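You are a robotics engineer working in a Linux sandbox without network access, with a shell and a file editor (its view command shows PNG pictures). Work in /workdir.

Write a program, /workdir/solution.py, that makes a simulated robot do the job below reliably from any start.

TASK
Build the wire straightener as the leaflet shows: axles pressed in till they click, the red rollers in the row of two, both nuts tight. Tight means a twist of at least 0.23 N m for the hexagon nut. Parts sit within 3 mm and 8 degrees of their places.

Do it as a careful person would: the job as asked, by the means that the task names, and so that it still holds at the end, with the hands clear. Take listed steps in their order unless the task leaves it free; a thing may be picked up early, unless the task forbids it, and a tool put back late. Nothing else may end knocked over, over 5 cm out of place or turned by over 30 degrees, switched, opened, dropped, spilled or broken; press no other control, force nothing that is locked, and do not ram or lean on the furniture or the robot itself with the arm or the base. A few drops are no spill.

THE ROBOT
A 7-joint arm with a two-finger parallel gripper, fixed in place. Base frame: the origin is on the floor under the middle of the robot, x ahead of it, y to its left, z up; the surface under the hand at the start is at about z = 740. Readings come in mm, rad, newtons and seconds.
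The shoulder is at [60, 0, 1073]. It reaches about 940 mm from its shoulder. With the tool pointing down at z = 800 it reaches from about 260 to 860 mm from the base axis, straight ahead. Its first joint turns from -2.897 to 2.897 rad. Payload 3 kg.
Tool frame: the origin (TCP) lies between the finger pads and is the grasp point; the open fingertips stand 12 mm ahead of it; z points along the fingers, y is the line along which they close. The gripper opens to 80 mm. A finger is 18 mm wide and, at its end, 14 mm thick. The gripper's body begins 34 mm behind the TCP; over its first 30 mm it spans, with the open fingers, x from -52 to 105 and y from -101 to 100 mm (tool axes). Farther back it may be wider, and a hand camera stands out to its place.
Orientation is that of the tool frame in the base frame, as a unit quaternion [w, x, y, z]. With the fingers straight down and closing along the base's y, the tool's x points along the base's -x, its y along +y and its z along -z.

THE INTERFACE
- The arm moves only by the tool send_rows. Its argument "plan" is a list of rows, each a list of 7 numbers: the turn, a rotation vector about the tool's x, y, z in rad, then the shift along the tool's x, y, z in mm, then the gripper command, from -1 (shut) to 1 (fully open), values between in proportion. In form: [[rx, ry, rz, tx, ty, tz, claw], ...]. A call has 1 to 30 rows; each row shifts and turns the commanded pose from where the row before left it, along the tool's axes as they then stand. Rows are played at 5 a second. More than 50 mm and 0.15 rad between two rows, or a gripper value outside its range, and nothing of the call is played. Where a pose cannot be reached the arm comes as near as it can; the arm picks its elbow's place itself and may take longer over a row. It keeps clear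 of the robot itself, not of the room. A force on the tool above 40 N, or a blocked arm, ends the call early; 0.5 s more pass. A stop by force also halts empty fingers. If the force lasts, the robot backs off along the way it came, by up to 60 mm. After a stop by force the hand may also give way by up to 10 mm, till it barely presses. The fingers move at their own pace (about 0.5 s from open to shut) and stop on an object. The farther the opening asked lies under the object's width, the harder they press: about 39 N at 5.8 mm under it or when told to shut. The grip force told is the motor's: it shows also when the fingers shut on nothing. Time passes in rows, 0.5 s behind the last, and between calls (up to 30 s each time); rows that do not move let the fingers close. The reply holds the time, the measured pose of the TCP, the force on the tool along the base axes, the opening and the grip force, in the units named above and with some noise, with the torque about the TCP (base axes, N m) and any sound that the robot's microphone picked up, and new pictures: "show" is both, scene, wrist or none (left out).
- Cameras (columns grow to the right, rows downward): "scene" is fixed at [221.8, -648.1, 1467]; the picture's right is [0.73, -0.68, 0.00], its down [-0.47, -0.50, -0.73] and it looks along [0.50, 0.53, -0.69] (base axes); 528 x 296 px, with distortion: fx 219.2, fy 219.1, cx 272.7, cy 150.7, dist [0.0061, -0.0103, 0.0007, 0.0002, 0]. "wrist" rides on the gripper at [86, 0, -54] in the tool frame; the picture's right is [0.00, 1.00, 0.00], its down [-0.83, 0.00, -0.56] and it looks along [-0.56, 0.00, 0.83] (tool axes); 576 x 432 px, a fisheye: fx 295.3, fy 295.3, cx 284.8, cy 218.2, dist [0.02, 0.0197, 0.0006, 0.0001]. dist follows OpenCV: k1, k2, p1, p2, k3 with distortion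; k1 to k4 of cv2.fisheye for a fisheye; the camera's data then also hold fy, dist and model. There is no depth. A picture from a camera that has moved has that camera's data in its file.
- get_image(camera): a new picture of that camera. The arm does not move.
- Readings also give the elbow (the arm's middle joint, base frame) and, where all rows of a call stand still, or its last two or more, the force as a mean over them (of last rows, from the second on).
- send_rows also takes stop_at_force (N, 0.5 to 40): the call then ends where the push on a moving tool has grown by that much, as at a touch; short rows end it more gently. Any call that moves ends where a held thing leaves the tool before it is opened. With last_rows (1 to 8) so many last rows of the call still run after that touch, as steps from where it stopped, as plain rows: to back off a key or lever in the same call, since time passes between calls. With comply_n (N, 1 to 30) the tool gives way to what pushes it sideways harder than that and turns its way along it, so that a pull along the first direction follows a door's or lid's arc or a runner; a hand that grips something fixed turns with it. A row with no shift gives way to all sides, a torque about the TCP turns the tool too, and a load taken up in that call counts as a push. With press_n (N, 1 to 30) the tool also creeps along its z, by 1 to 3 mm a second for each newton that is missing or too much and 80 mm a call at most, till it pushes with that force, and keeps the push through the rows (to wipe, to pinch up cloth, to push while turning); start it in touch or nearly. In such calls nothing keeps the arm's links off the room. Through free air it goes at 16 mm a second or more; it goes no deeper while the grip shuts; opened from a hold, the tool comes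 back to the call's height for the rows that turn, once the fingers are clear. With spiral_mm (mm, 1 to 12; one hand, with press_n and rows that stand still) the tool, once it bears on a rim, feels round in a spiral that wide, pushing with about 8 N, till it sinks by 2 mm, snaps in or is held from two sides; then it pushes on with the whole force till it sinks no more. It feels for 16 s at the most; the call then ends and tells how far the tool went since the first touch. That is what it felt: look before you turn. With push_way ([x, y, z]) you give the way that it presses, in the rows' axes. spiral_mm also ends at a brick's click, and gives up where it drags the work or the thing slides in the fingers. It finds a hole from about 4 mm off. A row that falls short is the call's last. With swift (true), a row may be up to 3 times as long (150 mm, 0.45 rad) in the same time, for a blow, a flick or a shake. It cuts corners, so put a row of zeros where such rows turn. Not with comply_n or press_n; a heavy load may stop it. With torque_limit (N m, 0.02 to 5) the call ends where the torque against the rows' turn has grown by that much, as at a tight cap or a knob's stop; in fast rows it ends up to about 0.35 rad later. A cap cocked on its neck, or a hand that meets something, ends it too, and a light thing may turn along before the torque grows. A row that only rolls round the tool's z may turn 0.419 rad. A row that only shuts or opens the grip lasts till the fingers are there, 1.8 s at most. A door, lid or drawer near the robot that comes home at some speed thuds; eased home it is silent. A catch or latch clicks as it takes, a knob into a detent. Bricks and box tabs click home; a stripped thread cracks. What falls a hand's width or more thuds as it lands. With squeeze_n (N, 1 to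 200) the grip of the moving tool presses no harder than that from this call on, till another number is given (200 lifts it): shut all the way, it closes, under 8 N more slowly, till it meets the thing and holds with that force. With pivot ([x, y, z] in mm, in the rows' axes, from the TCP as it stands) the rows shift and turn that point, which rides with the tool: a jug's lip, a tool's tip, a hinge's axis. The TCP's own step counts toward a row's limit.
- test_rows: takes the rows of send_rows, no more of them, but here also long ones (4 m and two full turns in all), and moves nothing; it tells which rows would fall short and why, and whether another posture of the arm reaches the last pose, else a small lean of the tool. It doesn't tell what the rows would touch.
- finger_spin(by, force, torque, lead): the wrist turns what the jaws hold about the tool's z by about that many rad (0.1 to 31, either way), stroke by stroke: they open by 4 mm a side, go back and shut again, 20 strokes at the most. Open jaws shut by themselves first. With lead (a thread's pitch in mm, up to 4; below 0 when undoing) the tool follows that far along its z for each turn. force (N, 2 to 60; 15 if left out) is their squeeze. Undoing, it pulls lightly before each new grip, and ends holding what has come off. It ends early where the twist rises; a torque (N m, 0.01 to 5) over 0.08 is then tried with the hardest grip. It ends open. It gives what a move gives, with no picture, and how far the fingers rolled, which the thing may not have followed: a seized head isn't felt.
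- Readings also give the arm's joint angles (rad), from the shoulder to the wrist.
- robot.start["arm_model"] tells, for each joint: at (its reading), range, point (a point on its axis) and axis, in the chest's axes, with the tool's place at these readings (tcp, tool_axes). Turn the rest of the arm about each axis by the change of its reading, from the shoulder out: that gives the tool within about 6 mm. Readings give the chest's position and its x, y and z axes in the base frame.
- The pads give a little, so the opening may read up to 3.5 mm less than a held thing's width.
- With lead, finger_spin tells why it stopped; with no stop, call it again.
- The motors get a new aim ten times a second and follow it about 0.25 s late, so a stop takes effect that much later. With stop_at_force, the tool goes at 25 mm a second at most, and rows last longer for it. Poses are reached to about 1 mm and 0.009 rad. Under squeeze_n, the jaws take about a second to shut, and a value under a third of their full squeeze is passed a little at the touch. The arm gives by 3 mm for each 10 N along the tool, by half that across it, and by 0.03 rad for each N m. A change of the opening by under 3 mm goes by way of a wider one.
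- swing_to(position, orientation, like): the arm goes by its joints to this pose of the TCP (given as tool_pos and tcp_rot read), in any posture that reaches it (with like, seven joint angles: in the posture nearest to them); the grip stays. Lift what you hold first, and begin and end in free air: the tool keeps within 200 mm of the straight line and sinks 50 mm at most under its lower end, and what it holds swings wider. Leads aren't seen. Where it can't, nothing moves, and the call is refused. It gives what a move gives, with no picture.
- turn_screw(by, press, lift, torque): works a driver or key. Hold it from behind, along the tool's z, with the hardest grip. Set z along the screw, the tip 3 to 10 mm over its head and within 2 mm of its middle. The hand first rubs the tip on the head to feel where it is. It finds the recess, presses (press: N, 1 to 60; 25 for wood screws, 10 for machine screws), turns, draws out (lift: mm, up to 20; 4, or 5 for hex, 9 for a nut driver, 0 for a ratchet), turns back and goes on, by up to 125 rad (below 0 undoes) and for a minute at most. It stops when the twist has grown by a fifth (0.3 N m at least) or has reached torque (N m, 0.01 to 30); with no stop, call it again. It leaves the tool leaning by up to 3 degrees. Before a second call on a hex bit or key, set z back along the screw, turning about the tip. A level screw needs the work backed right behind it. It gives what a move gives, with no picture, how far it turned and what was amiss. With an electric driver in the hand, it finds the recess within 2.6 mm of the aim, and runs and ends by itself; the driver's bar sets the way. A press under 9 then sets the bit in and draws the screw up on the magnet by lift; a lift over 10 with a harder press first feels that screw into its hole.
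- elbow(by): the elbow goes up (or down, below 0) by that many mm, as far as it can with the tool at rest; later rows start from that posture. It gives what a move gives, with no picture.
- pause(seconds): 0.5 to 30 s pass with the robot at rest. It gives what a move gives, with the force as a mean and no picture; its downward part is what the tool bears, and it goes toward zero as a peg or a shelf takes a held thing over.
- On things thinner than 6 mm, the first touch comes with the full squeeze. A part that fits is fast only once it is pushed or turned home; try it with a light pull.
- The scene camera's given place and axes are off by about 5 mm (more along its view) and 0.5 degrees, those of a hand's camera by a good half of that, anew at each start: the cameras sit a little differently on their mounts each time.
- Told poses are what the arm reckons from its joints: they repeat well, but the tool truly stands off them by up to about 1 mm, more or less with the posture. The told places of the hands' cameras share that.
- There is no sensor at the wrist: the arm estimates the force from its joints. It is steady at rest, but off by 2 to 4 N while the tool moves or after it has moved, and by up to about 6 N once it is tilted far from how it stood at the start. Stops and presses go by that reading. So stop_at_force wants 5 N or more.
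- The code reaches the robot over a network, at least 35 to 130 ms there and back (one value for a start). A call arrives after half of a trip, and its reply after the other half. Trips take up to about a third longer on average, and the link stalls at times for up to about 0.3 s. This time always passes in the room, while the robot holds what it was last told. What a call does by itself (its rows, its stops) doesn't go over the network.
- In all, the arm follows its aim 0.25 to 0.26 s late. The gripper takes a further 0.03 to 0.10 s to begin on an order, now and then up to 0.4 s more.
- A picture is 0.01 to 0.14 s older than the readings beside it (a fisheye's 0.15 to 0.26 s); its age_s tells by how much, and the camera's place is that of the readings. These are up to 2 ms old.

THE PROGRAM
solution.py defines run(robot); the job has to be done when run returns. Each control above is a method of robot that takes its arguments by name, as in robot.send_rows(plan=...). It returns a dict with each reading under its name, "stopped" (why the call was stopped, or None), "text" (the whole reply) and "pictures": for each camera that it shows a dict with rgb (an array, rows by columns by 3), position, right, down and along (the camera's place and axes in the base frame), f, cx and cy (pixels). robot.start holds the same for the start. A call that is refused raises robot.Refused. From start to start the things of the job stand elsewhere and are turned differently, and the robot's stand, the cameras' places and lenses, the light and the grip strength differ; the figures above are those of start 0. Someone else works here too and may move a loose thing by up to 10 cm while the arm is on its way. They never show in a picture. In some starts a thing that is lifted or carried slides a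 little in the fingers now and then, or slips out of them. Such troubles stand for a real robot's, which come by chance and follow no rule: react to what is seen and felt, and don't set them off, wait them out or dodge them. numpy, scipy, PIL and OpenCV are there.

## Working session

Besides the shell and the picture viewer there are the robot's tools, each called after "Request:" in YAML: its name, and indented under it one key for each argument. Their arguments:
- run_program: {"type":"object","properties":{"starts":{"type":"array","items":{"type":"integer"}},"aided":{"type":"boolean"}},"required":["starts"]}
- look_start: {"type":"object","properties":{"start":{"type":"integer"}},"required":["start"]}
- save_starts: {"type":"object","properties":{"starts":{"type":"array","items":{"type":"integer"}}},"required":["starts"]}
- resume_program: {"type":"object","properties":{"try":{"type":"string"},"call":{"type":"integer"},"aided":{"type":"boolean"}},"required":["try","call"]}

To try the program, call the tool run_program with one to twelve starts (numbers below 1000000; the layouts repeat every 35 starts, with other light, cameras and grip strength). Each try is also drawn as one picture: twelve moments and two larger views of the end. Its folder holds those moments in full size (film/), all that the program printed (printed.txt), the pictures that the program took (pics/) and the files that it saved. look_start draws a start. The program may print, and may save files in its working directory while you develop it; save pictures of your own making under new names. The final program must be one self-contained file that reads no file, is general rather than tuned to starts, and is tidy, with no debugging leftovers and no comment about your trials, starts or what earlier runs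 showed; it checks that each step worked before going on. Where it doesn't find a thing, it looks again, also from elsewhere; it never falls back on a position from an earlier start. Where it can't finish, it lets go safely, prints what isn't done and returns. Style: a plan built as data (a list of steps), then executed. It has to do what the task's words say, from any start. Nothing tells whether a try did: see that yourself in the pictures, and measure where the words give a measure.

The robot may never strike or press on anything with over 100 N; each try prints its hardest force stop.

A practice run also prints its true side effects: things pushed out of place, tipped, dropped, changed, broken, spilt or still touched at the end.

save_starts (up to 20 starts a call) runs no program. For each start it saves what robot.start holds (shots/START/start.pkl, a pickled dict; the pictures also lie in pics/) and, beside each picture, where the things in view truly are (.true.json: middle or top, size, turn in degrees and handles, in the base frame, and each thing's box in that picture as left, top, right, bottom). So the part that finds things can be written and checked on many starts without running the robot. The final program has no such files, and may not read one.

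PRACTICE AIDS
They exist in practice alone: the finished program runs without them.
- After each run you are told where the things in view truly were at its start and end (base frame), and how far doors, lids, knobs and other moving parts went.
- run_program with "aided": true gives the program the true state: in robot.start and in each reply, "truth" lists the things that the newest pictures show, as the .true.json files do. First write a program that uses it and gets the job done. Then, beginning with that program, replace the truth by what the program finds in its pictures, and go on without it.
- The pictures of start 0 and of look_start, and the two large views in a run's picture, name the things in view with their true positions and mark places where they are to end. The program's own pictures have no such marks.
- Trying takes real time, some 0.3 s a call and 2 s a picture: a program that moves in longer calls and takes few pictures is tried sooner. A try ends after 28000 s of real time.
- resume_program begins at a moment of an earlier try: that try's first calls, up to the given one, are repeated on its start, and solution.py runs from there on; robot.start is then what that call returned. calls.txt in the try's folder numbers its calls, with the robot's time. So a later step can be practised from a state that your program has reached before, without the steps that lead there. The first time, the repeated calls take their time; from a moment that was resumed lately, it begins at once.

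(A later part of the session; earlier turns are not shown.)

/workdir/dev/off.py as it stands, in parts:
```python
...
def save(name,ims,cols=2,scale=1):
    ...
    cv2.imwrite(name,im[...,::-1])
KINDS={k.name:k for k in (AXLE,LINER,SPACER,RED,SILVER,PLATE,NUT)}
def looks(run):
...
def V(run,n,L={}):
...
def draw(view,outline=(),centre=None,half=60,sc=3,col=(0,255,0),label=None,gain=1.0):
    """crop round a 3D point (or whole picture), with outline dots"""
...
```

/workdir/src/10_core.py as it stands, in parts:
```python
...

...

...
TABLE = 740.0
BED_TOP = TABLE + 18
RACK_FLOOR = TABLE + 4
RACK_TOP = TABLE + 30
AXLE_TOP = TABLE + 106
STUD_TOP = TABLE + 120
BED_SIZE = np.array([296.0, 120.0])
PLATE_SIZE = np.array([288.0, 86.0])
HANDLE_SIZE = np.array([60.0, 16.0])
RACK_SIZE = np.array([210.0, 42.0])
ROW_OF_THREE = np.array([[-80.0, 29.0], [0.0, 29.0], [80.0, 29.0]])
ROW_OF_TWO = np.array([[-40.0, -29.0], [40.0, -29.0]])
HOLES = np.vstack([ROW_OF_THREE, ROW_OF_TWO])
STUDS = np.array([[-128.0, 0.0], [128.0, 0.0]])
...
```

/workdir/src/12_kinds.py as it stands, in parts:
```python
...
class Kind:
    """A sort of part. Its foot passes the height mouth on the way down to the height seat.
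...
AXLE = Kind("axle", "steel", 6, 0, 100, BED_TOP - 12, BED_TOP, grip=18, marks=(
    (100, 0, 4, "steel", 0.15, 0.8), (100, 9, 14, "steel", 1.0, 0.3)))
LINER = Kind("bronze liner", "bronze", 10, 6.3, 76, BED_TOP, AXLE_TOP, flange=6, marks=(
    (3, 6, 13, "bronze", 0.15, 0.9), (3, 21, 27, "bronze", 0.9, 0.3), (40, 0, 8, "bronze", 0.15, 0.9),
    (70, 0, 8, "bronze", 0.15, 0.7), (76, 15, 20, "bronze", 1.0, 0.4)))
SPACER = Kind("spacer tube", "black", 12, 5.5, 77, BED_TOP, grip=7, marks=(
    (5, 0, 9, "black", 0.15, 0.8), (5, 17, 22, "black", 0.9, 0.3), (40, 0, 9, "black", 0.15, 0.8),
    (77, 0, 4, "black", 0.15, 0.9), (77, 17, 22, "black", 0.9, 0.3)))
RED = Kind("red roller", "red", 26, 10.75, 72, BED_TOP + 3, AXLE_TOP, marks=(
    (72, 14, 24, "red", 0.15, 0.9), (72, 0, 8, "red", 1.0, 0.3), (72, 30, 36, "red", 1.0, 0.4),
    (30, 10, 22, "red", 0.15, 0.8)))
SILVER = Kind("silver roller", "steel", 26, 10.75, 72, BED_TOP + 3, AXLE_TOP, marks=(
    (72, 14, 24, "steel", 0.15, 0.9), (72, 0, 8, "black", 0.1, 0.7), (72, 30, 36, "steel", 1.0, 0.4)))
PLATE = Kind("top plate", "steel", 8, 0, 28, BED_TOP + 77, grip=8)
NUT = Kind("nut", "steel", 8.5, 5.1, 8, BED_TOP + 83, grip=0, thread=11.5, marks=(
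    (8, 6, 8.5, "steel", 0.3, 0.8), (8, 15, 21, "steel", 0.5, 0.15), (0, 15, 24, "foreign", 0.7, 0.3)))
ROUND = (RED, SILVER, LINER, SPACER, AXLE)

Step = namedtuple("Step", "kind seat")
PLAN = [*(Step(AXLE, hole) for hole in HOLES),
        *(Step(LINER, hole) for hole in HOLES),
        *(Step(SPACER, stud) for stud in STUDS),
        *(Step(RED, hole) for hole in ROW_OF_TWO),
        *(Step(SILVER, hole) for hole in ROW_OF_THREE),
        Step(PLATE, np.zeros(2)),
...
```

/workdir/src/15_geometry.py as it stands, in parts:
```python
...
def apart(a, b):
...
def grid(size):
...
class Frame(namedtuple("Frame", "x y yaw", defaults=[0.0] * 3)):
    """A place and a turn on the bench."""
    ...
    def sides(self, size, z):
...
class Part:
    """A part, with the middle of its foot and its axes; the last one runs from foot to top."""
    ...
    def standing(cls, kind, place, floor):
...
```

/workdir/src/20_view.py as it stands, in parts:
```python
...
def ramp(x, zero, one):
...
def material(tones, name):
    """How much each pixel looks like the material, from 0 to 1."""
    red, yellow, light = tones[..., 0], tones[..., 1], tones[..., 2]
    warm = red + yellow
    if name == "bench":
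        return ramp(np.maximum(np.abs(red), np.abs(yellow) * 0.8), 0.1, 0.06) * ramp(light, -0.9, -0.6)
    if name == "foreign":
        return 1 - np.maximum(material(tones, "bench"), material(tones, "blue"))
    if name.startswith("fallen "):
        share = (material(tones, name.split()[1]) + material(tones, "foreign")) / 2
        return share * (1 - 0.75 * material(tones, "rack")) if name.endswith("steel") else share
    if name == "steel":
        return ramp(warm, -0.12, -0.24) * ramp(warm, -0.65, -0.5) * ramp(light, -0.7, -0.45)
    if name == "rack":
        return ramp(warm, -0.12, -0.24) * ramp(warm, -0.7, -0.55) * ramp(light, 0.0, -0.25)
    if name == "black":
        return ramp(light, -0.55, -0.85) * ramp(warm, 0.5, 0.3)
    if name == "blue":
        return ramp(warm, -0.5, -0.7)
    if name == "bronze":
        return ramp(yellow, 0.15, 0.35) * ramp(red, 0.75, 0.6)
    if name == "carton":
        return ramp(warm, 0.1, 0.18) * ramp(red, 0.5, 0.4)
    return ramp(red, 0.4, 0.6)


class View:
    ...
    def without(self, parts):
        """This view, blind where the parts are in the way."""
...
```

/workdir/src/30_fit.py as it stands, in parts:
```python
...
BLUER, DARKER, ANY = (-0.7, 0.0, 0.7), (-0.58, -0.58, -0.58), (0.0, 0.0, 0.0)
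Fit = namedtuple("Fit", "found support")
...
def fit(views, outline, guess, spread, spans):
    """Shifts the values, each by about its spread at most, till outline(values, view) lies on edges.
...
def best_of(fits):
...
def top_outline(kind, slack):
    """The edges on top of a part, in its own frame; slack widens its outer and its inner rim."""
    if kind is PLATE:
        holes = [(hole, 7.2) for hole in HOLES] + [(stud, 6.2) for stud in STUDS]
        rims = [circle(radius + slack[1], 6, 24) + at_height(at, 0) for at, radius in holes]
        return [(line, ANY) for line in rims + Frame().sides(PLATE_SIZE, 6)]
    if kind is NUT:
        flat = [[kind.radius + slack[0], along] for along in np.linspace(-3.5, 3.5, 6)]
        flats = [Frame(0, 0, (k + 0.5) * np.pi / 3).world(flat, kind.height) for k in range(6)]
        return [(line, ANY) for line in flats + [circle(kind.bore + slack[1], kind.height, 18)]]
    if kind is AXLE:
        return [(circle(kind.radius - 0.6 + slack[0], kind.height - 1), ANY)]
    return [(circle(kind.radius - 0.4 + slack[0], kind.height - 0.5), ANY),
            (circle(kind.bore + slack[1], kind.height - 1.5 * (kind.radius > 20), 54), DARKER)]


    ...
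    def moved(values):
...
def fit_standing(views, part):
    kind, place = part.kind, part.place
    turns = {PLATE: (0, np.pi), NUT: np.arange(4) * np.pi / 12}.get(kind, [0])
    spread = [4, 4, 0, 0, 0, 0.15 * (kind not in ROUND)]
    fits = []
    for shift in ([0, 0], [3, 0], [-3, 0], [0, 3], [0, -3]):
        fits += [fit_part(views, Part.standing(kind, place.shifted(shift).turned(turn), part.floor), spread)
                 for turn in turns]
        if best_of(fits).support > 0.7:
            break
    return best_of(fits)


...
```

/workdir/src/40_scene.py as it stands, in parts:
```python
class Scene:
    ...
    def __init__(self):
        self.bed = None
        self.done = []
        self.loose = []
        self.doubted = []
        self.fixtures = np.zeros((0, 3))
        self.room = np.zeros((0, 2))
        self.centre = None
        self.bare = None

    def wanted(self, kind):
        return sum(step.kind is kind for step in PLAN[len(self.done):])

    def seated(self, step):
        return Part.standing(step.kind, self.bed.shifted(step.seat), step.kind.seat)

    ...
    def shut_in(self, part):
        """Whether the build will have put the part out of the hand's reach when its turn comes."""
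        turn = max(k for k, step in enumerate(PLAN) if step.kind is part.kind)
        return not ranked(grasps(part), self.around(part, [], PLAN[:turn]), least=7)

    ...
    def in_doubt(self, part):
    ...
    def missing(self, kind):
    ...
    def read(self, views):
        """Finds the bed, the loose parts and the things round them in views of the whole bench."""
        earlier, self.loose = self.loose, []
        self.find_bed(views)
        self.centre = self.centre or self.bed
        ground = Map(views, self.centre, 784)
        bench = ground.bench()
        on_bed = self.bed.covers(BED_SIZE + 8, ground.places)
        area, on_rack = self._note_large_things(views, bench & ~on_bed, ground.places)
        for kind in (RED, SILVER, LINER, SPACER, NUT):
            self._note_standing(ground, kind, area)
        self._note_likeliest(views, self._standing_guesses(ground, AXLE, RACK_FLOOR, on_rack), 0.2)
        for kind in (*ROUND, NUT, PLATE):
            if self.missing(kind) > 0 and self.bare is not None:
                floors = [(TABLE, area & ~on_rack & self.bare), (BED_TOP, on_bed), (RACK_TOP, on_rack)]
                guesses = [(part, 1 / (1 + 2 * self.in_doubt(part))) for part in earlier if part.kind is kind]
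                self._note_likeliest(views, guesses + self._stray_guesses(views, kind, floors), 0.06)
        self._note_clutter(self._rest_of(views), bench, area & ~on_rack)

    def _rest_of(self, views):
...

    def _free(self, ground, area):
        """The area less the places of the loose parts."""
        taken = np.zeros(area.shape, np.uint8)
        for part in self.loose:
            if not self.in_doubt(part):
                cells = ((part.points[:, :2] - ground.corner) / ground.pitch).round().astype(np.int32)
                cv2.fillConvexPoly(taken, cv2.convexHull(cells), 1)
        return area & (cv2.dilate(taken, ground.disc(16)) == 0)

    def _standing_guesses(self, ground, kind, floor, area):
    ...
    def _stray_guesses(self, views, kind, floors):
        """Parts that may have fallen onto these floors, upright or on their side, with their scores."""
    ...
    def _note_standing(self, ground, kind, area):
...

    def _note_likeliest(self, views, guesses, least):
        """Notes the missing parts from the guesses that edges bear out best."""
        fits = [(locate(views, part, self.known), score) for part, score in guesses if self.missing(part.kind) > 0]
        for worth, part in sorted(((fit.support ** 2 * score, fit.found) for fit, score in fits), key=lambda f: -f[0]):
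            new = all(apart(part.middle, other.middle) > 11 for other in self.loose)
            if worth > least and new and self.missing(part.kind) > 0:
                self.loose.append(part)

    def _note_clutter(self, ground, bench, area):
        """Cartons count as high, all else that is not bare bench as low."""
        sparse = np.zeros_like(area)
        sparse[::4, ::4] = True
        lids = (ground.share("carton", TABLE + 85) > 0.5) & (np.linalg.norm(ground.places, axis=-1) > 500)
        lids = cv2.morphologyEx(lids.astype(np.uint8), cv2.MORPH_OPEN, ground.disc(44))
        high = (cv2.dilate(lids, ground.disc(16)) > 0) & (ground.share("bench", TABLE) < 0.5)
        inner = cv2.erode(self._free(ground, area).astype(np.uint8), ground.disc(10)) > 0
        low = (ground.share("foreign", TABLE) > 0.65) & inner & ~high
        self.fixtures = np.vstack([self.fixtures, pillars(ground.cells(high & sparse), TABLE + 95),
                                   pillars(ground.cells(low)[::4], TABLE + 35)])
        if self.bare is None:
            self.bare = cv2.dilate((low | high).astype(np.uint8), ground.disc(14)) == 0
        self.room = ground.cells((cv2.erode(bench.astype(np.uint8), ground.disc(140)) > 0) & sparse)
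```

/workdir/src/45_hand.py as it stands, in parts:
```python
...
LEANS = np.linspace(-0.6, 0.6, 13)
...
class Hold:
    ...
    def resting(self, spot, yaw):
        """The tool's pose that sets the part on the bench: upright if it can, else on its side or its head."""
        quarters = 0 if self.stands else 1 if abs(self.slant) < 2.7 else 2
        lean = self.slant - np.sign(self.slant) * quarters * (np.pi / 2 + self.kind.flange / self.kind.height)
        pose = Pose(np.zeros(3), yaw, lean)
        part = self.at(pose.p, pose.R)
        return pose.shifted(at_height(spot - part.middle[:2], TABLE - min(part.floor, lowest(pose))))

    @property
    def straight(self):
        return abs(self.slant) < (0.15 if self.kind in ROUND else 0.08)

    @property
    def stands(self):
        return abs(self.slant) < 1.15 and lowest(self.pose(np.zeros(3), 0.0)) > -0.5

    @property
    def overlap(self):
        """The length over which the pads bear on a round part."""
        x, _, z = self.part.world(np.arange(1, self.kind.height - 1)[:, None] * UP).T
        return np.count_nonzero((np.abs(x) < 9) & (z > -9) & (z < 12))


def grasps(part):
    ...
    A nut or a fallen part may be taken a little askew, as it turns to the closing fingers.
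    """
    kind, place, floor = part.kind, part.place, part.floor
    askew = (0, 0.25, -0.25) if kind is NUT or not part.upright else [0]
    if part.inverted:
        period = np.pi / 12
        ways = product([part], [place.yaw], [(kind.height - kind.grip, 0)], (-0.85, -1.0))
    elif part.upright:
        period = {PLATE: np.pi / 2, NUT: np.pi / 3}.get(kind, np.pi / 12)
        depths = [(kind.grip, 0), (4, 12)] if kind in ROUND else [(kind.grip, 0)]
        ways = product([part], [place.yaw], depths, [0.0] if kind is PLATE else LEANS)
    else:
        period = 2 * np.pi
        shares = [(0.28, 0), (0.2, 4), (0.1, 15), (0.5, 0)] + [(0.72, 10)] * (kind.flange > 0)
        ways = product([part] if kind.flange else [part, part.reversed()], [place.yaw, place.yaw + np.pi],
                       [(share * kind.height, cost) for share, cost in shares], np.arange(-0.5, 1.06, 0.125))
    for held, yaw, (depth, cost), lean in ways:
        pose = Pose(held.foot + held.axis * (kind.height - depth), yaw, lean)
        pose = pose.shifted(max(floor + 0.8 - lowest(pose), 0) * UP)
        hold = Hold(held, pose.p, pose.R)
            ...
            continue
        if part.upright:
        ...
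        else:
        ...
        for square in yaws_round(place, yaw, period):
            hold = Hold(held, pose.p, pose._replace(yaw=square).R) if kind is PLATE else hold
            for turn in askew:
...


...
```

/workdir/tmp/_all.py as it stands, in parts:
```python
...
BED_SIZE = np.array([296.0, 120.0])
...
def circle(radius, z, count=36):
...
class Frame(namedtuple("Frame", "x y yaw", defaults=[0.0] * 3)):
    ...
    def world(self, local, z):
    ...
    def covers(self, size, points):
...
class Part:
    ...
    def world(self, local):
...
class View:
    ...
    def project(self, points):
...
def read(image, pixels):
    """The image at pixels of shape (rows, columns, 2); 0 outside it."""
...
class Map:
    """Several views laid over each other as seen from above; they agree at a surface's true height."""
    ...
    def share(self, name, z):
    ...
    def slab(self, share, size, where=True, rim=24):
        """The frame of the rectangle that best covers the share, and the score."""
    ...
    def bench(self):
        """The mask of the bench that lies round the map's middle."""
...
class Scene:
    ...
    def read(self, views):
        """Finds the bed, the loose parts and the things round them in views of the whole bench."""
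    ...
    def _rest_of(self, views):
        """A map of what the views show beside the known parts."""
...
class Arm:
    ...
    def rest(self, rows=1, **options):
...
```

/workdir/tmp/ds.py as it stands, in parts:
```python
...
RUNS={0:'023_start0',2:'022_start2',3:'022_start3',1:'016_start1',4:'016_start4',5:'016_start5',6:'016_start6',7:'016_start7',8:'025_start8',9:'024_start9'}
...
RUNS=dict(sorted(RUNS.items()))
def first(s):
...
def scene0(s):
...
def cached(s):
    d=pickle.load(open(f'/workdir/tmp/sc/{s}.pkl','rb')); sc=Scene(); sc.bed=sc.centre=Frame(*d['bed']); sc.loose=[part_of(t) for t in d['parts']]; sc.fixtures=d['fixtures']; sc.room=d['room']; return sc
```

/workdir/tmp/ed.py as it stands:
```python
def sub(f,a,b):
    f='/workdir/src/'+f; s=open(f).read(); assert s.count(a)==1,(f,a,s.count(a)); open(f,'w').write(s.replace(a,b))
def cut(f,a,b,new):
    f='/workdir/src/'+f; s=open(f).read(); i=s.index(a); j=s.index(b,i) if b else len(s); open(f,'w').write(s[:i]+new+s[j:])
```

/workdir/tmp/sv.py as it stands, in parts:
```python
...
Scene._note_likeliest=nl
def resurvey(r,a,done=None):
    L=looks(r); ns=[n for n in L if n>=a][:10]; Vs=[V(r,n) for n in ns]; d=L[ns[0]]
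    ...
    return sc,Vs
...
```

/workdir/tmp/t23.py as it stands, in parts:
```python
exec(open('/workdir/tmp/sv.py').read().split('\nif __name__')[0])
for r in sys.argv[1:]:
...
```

View /workdir/tmp/a.png

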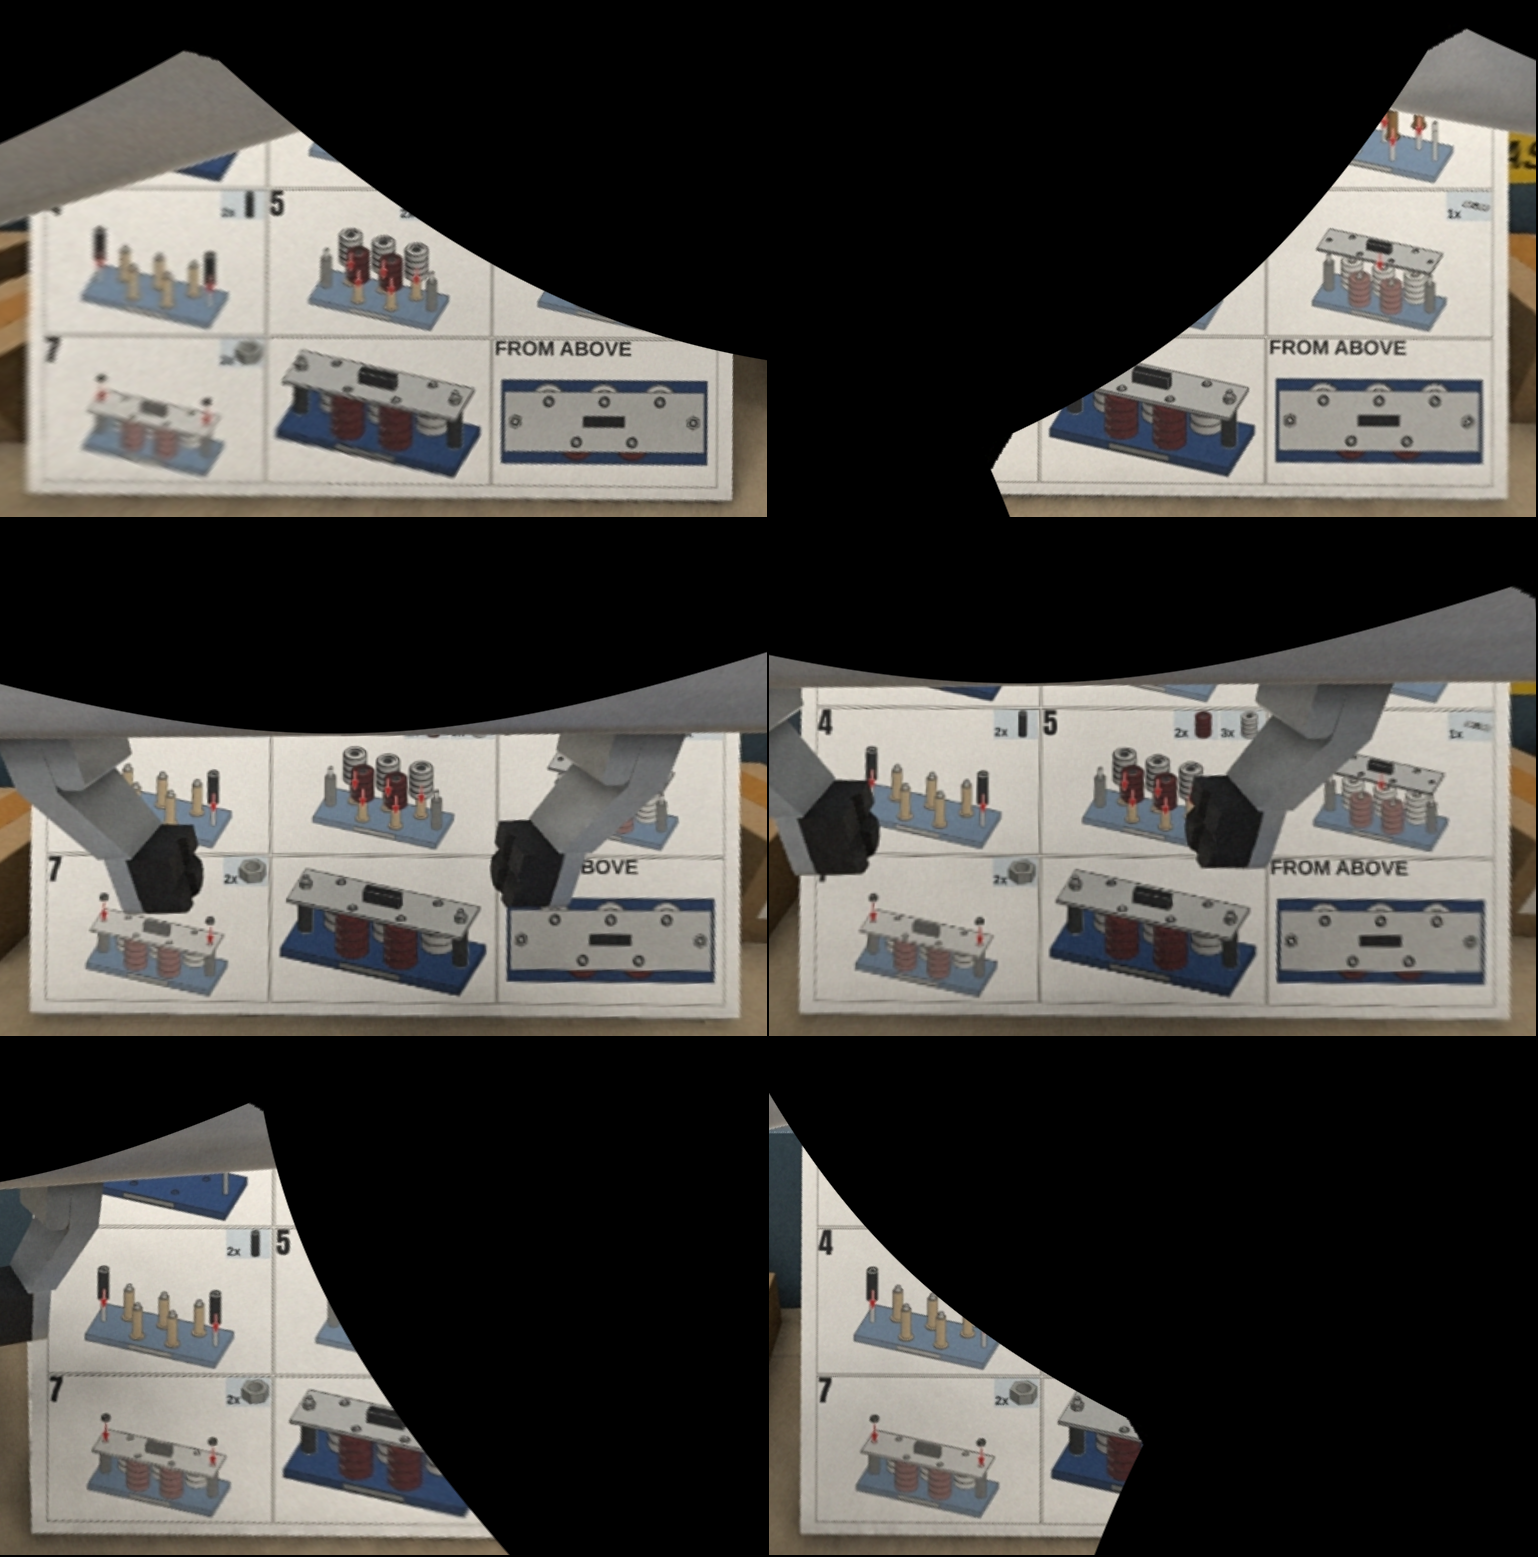

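```bash
cd /workdir; cat > tmp/t37.py <<'E'
exec(open('/workdir/tmp/ds.py').read())
ims=[]
for s in (11,15,12,32):
    sc=cached(s); Vs,_=first(s)
    rough=sc._rest_of(Vs); rough=Map(rough.views,sc.bed,784,4.0)
    area=rough.bench()&~sc.bed.covers(BED_SIZE+8,rough.places)
    f,score=rough.slab(rough.share('steel',757),(210,20),area,12); print(s,f,score)
    p=f.world([0,0],757)
    r=RUNS[s]; L=looks(r); A=[V(r,n) for n in list(L)[:60]]
    A=[v for v in A if read(v.open,v.project([circle(100,0,8)+p])).min()>.5]; A.sort(key=lambda v:np.linalg.norm(v.p-p))
    u,w=np.meshgrid(np.arange(-130,130,1/3),np.arange(35,-35,-1/3))
    for v in A[:2]:
        im=np.ascontiguousarray(np.clip(read(v.rgb,v.project(f.world(np.dstack([u,w]),758)))*1.2,0,255).astype(np.uint8))
        for x in range(-120,121,10):
            for y in range(-30,31,10): cv2.circle(im,((x+130)*3,(35-y)*3),2 if x%50==0 and y==0 else 1,(0,255,0),-1)
        ims.append(im)
save('tmp/a.png',ims,2)
E
rm -f tmp/a.png; python3 tmp/t37.py
```

```text
11 Frame(x=np.float64(553.5777134795072), y=np.float64(9.129391334545744), yaw=np.float64(2.4761904761904763)) 0.6398796439170837
15 Frame(x=np.float64(564.5752101426056), y=np.float64(60.800504397638804), yaw=np.float64(2.1904761904761902)) 0.6880642175674438
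12 Frame(x=np.float64(324.2377713008216), y=np.float64(-275.01924545960514), yaw=np.float64(1.4285714285714284)) 0.6193847060203552
32 Frame(x=np.float64(462.02068850594617), y=np.float64(161.39024492906287), yaw=np.float64(2.1904761904761902)) 0.5483461022377014
```

View /workdir/tmp/a.png

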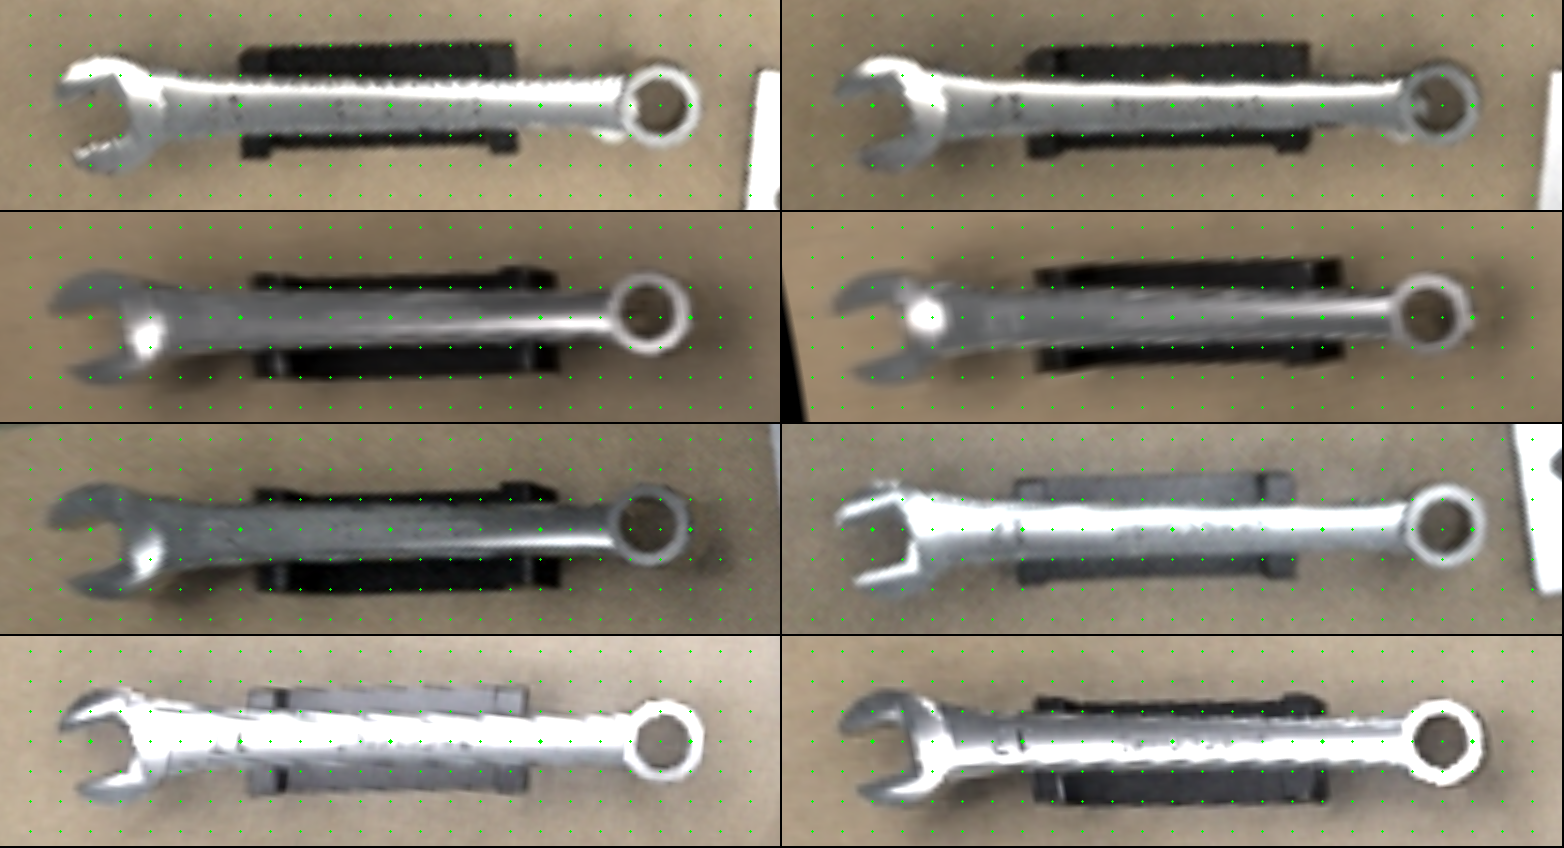

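```bash
cd /workdir; cp -r src old/src_025; cat > tmp/e1.py <<'E'
exec(open('/workdir/tmp/ed.py').read())
sub('10_core.py',"RACK_TOP = TABLE + 30\n","RACK_TOP = TABLE + 30\nREST_TOP = TABLE + 14\n")
sub('10_core.py',"RACK_SIZE = np.array([210.0, 42.0])\n","RACK_SIZE = np.array([210.0, 42.0])\nSPANNER_SIZE = np.array([215.0, 32.0])\nREST_SIZE = np.array([92.0, 34.0])\n")
sub('12_kinds.py','''    (8, 6, 8.5, "steel", 0.3, 0.8), (8, 15, 21, "steel", 0.5, 0.15), (0, 15, 24, "foreign", 0.7, 0.3)))
ROUND = (RED, SILVER, LINER, SPACER, AXLE)
''','''    (8, 6, 8.5, "grey", 0.1, 0.45), (8, 14, 20, "grey", 0.45, 0.1), (0, 15, 24, "foreign", 0.9, 0.4)))
SPANNER = Kind("spanner", "steel", 8.5, 9.5, 6, REST_TOP, grip=0)
ROUND = (RED, SILVER, LINER, SPACER, AXLE)
FLAT = (PLATE, SPANNER)
''')
sub('15_geometry.py','''    if kind is PLATE:
        layers = [(PLATE_SIZE, 0), (PLATE_SIZE, 6), (HANDLE_SIZE, 17), (HANDLE_SIZE, kind.height)]
        return''','''    if kind in FLAT:
        layers = {PLATE: [(PLATE_SIZE, 0), (PLATE_SIZE, 6), (HANDLE_SIZE, 17), (HANDLE_SIZE, kind.height)],
                  SPANNER: [(SPANNER_SIZE, 0), (SPANNER_SIZE, kind.height)]}[kind]
        return''')
sub('20_view.py','''    if name == "rack":''','''    if name == "grey":
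        return ramp(warm, -0.1, -0.22) * ramp(warm, -0.7, -0.55)
    if name == "rack":''')
sub('30_fit.py','''    if kind is NUT:
        flat =''','''    if kind is SPANNER:
        rims = [circle(radius, 5, 18) + [92, 0, 0] for radius in (13.5 + slack[0], kind.bore + slack[1])]
        return [(line, ANY) for line in rims + Frame(10).sides([120, 2 * kind.radius], 3)[::2]]
    if kind is NUT:
        flat =''')
sub('30_fit.py',"turns = {PLATE: (0, np.pi), NUT: np.arange(4) * np.pi / 12}.get(kind, [0])","turns = (0, np.pi) if kind in FLAT else np.arange(4 if kind is NUT else 1) * np.pi / 12")
sub('40_scene.py','''        self.bare = None

    def wanted''','''        self.bare = None
        self.rest = None

    def wanted''')
sub('40_scene.py','''    def seated(self, step):''','''    @property
    def spanner(self):
        """The spanner as a list of one part, which is empty while it is not to be seen."""
        return [part for part in self.loose if part.kind is SPANNER]

    def on_rest(self, part):
        return self.rest is not None and apart(part.middle, self.rest) < 12

    def seated(self, step):''')
sub('40_scene.py',"turn = max(k for k, step in enumerate(PLAN) if step.kind is part.kind)","turn = max((k for k, step in enumerate(PLAN) if step.kind is part.kind), default=0)")
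sub('40_scene.py','''        for kind in (RED, SILVER, LINER, SPACER, NUT):
            self._note_standing(ground, kind, area)
        self._note_likeliest(views, self._standing_guesses(ground, AXLE, RACK_FLOOR, on_rack), 0.2)
''','''        for kind in (RED, SILVER, LINER, SPACER):
            self._note_standing(ground, kind, area)
        self._note_likeliest(views, self._standing_guesses(ground, AXLE, RACK_FLOOR, on_rack), 0.2)
        area = self._note_spanner(views, area & ~on_rack, ground.places)
        self._note_likeliest(views, self._standing_guesses(self._rest_of(views), NUT, TABLE, area), 0.5)
''')
sub('40_scene.py','''                floors = [(TABLE, area & ~on_rack & self.bare), (BED_TOP, on_bed), (RACK_TOP, on_rack)]
                guesses = [(part, 1 / (1 + 2 * self.in_doubt(part))) for part in earlier if part.kind is kind]
                self._note_likeliest(views, guesses + self._stray_guesses(views, kind, floors), 0.06)
        self._note_clutter(self._rest_of(views), bench, area & ~on_rack)
''','''                floors = [(TABLE, area & self.bare), (BED_TOP, on_bed), (RACK_TOP, on_rack)]
                guesses = [(part, 1 / (1 + 2 * self.in_doubt(part))) for part in earlier if part.kind is kind]
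                guesses += self._stray_guesses(views, kind, floors)
                self._note_likeliest(views, guesses, 0.3 if kind is NUT else 0.06)
        self._note_clutter(self._rest_of(views), bench, area)
''')
sub('40_scene.py','''    def _free(self, ground, area):''','''    def _note_spanner(self, views, area, places):
        """Notes the spanner and its rest, on which it lies at first; returns the area left over."""
        rough = Map([view.without(self.known) for view in views], self.centre, 784, 4.0)
        fits = [Fit(None, 0.0)]
        for floor in (REST_TOP, TABLE)[:1 + (self.rest is not None)]:
            place, score = rough.slab(rough.share("steel", floor + 4), (SPANNER_SIZE[0], 20), area[::2, ::2], 12)
            fits += [locate(views, Part.standing(SPANNER, place, floor), [])] * (score > 0.25)
        spanner, support = best_of(fits)
        if support > 0.45:
            self.loose.append(spanner)
            self.rest = self.rest or spanner.place
        if self.rest is None:
            return area
        self.fixtures = np.vstack([self.fixtures, self.rest.world(grid(REST_SIZE), REST_TOP)])
        return area & ~self.rest.covers(REST_SIZE + 12, places)

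    def _free(self, ground, area):''')
sub('45_hand.py',"period = {PLATE: np.pi / 2, NUT: np.pi / 3}.get(kind, np.pi / 12)","period = {PLATE: np.pi / 2, SPANNER: np.pi, NUT: np.pi / 3}.get(kind, np.pi / 12)")
sub('45_hand.py',"[0.0] if kind is PLATE else LEANS)","[0.0] if kind in FLAT else LEANS)")
sub('45_hand.py',"pose._replace(yaw=square).R) if kind is PLATE else hold","pose._replace(yaw=square).R) if kind in FLAT else hold")
E
python3 tmp/e1.py; cat > tmp/t38.py <<'E'
exec(open('/workdir/tmp/sv.py').read().split('def resurvey')[0]); exec(open('/workdir/tmp/ds.py').read().split('\n',1)[1])
cv2.setNumThreads(1)
import io,contextlib
_lo=locate
def locate(v,p,o):
    r=_lo(v,p,o)
    if p.kind is SPANNER: print('SP',np.round(r.found.place,1),round(r.support,2),end=' ')
    return r
for s in (list(RUNS)[int(sys.argv[1])::2] if len(sys.argv)==2 else map(int,sys.argv[2:])):
    b=io.StringIO(); t0=time.time()
    with contextlib.redirect_stdout(b): sc,Vs=scene0(s)
    pickle.dump(dict(bed=tuple(sc.bed),parts=[(p.kind.name,p.foot,p.R) for p in sc.loose],fixtures=sc.fixtures,room=sc.room),open(f'tmp/sc/{s}.pkl','wb'))
    t=[l for l in b.getvalue().split('\n') if 'nut' in l]
    print(s,{k.name:sc.missing(k) for k in KINDS.values() if sc.missing(k)>0},' '.join(' '.join(t).replace(',740','').replace('S(','(').split()[:13]),flush=True)
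E
sed -i 's/for k in (AXLE,LINER,SPACER,RED,SILVER,PLATE,NUT)}/for k in (AXLE,LINER,SPACER,RED,SILVER,PLATE,NUT,SPANNER)}/' dev/off.py
export OMP_NUM_THREADS=1 OPENBLAS_NUM_THREADS=1; time (python3 tmp/t38.py 0 & python3 tmp/t38.py 1; wait) | sort -n
```

```text
Still running in the background as job /tmp/bash_jobs.1000/c8973a7f9605 (pid 7001).
```

```bash
cat /tmp/bash_jobs.1000/c8973a7f9605/stdout /tmp/bash_jobs.1000/c8973a7f9605/stderr
```

```text
0 {} SP [ 347.8 -335.5 1.6] 0.71 nut 0.5 (627,-112)1.00*1.00 (284,-87)1.00*0.99 (759,322)0.77*0.58 (756,294)0.52*0.56 (772,-353)0.54*0.52
1 {'nut': 1} SP [505.9 109.9 2.2] 0.71 nut 0.5 (513,514)1.00*0.98 (185,345)0.84*0.72 (329,892)0.50*0.64 (178,818)0.57*0.56 (28,928)0.48*0.48 (8,908)0.50*0.47
2 {} SP [ 4.3 -451.6 0.8] 0.73 nut 0.5 (165,-561)1.00*1.00 (139,-604)1.00*1.00 (712,-359)0.77*0.61 (732,-341)0.80*0.59 (170,-928)0.55*0.66
3 {} SP [ 327.6 -289.9 1.4] 0.72 nut 0.5 (424,-176)1.00*1.00 (612,-299)1.00*0.99 (759,323)0.74*0.62 (757,293)0.68*0.56 (781,-512)0.49*0.65
4 {} SP [521.7 57.4 2.5] 0.69 nut 0.5 (421,152)1.00*0.99 (714,160)1.00*0.97 (260,896)0.54*0.74 (328,830)0.76*0.58 (950,223)0.53*0.64 (-63,765)0.51*0.56
5 {} SP [ 444.5 -397.8 1.6] 0.68 nut 0.5 (496,-405)1.00*1.00 (763,-182)1.00*1.00 (858,242)0.62*0.64 (869,306)0.76*0.50 (808,539)0.58*0.43
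6 {} SP [619. -46.5 2.4] 0.73 nut 0.5 (747,-2)1.00*0.98 (501,90)1.00*0.91 (437,709)0.64*0.60 (473,669)0.63*0.59 (375,782)0.48*0.56 (122,743)0.39*0.44
7 {'axle': 1} SP [571.7 76.9 2.3] 0.69 nut 0.5 (720,18)1.00*0.94 (773,243)1.00*0.85 (477,813)0.52*0.57 (499,775)0.53*0.48 (109,868)0.50*0.44 (180,939)0.48*0.44
8 {} SP [599.3 -67.7 2.2] 0.81 nut 0.5 (711,-10)1.00*0.99 (768,208)1.00*0.99 (433,710)0.65*0.62 (471,669)0.53*0.61 (223,844)0.50*0.44 (116,739)0.49*0.40
9 {} SP [611.1 17.1 2.3] 0.68 nut 0.5 (693,92)1.00*0.97 (554,481)0.99*0.97 (471,742)0.64*0.67 (435,789)0.62*0.62 (328,692)0.55*0.41 (506,254)0.46*0.38
10 {'axle': 1} SP [517.9 110.5 1.9] 0.68 nut 0.5 (539,236)1.00*0.85 (424,214)1.00*0.82 (323,893)0.55*0.60 (1,904)0.50*0.53 (153,1050)0.54*0.48 (84,989)0.49*0.50
11 {'nut': 1} SP [559. 6.3 -0.6] 0.57 nut 0.5 (287,188)1.00*0.96 (403,745)0.69*0.66 (435,703)0.68*0.66 (339,814)0.41*0.59 (252,671)0.50*0.45 (226,915)0.50*0.42
12 {} SP [ 323.3 -277.8 1.4] 0.68 nut 0.5 (389,-275)1.00*1.00 (458,-399)1.00*0.99 (780,-563)0.87*0.64 (780,-544)0.79*0.59 (771,437)0.61*0.64
13 {} SP [520. -18.1 2.3] 0.6 nut 0.5 (796,13)1.00*1.00 (830,225)0.99*0.90 (362,787)0.83*0.51 (1016,163)0.65*0.52 (401)0.44*0.57 (40,802)0.45*0.40
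14 {'silver roller': 1} SP [538. 57.1 2.4] 0.72 nut 0.5 (630,261)1.00*0.93 (391,94)1.00*0.90 (285,876)0.55*0.72 (305,853)0.63*0.64 (398,748)0.51*0.65 (364,786)0.80*0.51
15 {} SP [567.3 58.3 2.2] 0.71 nut 0.5 (515,364)1.00*1.00 (705,164)1.00*0.99 (328,822)0.73*0.58 (853,311)0.50*0.66 (366,777)0.45*0.59 (168,991)0.44*0.51
16 {} SP [472.8 91.9 2.2] 0.78 nut 0.5 (475,232)1.00*0.99 (717,338)0.98*0.99 (291,858)0.64*0.60 (328,812)0.52*0.57 (101,1001)0.49*0.50 (26,927)0.48*0.48
17 {} SP [589.5 -8.4 2.6] 0.67 nut 0.5 (610,188)1.00*1.00 (630,282)1.00*0.98 (393,754)0.87*0.50 (1053,134)0.50*0.64 (1000,174)0.42*0.66 (433,706)0.75*0.48
18 {} SP [ 381.4 -445.1 1.7] 0.7 nut 0.5 (549,-468)1.00*1.00 (689,-312)1.00*1.00 (806,193)0.71*0.57 (807,244)0.79*0.52 (836,-654)0.55*0.59
19 {} SP [ 374.2 -290.2 1.4] 0.65 nut 0.5 (333,-86)1.00*1.00 (538,-470)1.00*0.98 (817,488)0.60*0.70 (821,447)0.56*0.67 (803,284)0.59*0.64
20 {} SP [495.3 49.6 2.3] 0.71 nut 0.5 (603,162)1.00*1.00 (854,238)0.74*0.94 (855,317)0.54*0.73 (329,822)0.67*0.60 (122,943)0.52*0.57 (169,996)0.55*0.55
21 {} SP [493. 114.6 2.6] 0.76 nut 0.5 (733,179)1.00*0.99 (654,252)1.00*0.96 (232,826)0.99*0.55 (266,803)0.51*0.75 (201,832)0.82*0.56 (334,906)0.57*0.60
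22 {} SP [ 369. -493.9 1.4] 0.65 nut 0.5 (317,-356)1.00*1.00 (567,-358)1.00*0.98 (759,174)0.59*0.62 (770,322)0.68*0.54 (758,148)0.52*0.59
23 {} SP [567.4 62. 2.3] 0.64 nut 0.5 (358,211)1.00*1.00 (659,365)1.00*0.99 (394,834)0.63*0.62 (1059,206)0.50*0.58 (439,778)0.46*0.59 (229,730)0.58*0.45
24 {} SP [623.4 63.8 2.2] 0.64 nut 0.5 (502,100)1.00*0.97 (742,42)1.00*0.94 (435,787)0.70*0.55 (474)0.62*0.56 (1090,171)0.41*0.62 (112,800)0.44*0.40
25 {} SP [530.1 49.4 2.3] 0.65 nut 0.5 (579,331)1.00*1.00 (764,259)1.00*0.99 (158,987)0.47*0.68 (196,1019)0.47*0.65 (364,861)0.60*0.57 (969,281)0.47*0.64
26 {} SP [532.4 13.1 2.4] 0.67 nut 0.5 (566,181)1.00*1.00 (674,234)1.00*1.00 (398,743)0.80*0.59 (359,790)0.81*0.51 (1017,169)0.60*0.58 (31,791)0.50*0.51
27 {} SP [ 398.9 -505.2 1.7] 0.78 nut 0.5 (471,-349)1.00*0.98 (520,-460)1.00*0.98 (771,321)0.72*0.55 (760,175)0.73*0.54 (264,403)0.54*0.61
28 {} SP [408.3 147.5 2.4] 0.67 nut 0.5 (756,258)1.00*0.99 (438,283)1.00*0.96 (256,894)0.56*0.60 (-55,918)0.53*0.46 (68,1038)0.45*0.45 (-131,843)0.48*0.44
29 {} SP [476.7 35.6 2.5] 0.63 nut 0.5 (491,186)1.00*0.97 (442,210)1.00*0.91 (327,821)0.69*0.69 (365,775)0.52*0.60 (924,248)0.45*0.62 (187,1011)0.43*0.52
30 {} SP [634.9 1.4 -0.8] 0.62 nut 0.5 (785,114)1.00*1.00 (734,121)1.00*0.99 (427,802)0.61*0.58 (290,984)0.47*0.55 (390,1082)0.86*0.38 (188,880)0.46*0.41
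31 {} SP [557.6 132.4 2.2] 0.65 nut 0.5 (332,227)1.00*1.00 (659,341)1.00*0.97 (367,872)0.67*0.61 (401,816)0.64*0.52 (198,1036)0.54*0.55 (100,931)0.53*0.43
32 {'axle': 1} SP [461.9 160.4 2.2] 0.71 nut 0.5 (704,351)1.00*1.00 (179,309)1.00*0.87 (167,828)0.98*0.60 (256,891)0.72*0.63 (889,297)0.60*0.68 (471,358)0.59*0.49
33 {} SP [518.8 -11.1 2.4] 0.66 nut 0.5 (673,130)1.00*0.99 (400,96)1.00*0.99 (306,858)0.66*0.57 (407,741)0.62*0.58 (368,782)0.71*0.53 (193,953)0.56*0.48
34 {} SP [478.4 65.6 2.5] 0.63 nut 0.5 (693,43)1.00*0.98 (479,489)1.00*0.97 (325,822)0.75*0.68 (262,899)0.64*0.60 (360,785)0.50*0.59 (8,841)0.46*0.47

real	11m27.688s
user	20m52.848s
sys	0m2.576s
```

```bash
cd /workdir; cat > tmp/e2.py <<'E'
exec(open('/workdir/tmp/ed.py').read())
cut('40_scene.py','    def _note_likeliest','    def _note_clutter','''    def _note_likeliest(self, views, guesses, least):
        """Notes the missing parts from the guesses that edges bear out best."""
        fits = []
        for part, score in sorted(guesses, key=lambda guess: -guess[1]):
            if score > least and sum(fit.support > score for fit in fits) < self.missing(part.kind):
                found, support = locate(views, part, self.known)
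                fits.append(Fit(found, score * support ** 2))
        for part, worth in sorted(fits, key=lambda fit: -fit.support):
            new = all(apart(part.middle, other.middle) > 11 for other in self.loose)
            if worth > least and new and self.missing(part.kind) > 0:
                self.loose.append(part)

''')
sub('30_fit.py',"if best_of(fits).support > 0.7:","if best_of(fits).support > (0.8 if kind is NUT else 0.7):")
E
python3 tmp/e2.py; cat > tmp/t39.py <<'E'
exec(open('/workdir/tmp/ds.py').read())
def f2(views,part):
    def outline(v,view):
        t=part.moved(np.array([v[0],v[1],0]),np.array([0,0,v[2]]),part.middle)
        rims=[circle(r,v[5],18)+[92,0,0] for r in v[3:5]]
        sides=[np.linspace([-50,-v[6],v[8]],[70,-v[7],v[8]],18),np.linspace([70,v[7],v[8]],[-50,v[6],v[8]],18)]
        return [(t.world(l),ANY) for l in rims+sides]
    r=fit(views,outline,[0,0,0,13.5,9.5,5,8.5,8.5,3],[3,3,.05,2,2,4,2,2,4],(5,3,2)); return r,outline
ims=[]
for s in (15,12,32,8,16,27):
    sc=cached(s); Vs,_=first(s); p=sc.spanner[0]
    W=sorted([v for v in Vs if read(v.open,v.project([[p.middle]]))[0,0]>.5],key=lambda v:np.linalg.norm(v.p-p.middle))[:3]
    r,o=f2(W,p); print(s,r)
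    ims+=[draw(v,o(r.found,v),p.middle,100,2) for v in W[:2]]
save('tmp/a.png',ims[:8],4)
E
rm -f tmp/a.png; python3 tmp/t39.py
```

```text
15 Fit(found=array([-0.09, -0.14,  0.  ,  9.1 ,  9.1 ,  7.85,  7.53,  5.75,  9.84]), support=np.float64(0.9674418604651163))
12 Fit(found=array([ 0.54, -0.1 ,  0.  ,  9.18,  9.19,  7.8 ,  8.47,  6.44, 10.  ]), support=np.float64(0.9675925925925926))
32 Fit(found=array([-0.09, -0.53,  0.  ,  9.15,  9.16,  9.24,  8.61,  7.09,  4.2 ]), support=np.float64(0.8579881656804734))
8 Fit(found=array([ 0.34, -0.52,  0.  ,  9.11,  9.09,  7.39,  9.91,  7.85,  1.92]), support=np.float64(0.9629629629629629))
16 Fit(found=array([-0.01, -0.45,  0.  ,  9.17,  9.18,  7.91,  7.48,  7.89,  6.32]), support=np.float64(0.8271604938271605))
27 Fit(found=array([-1.  , -0.35, -0.01,  9.33,  9.33,  7.88,  8.98,  7.07,  5.79]), support=np.float64(0.8785046728971962))
```

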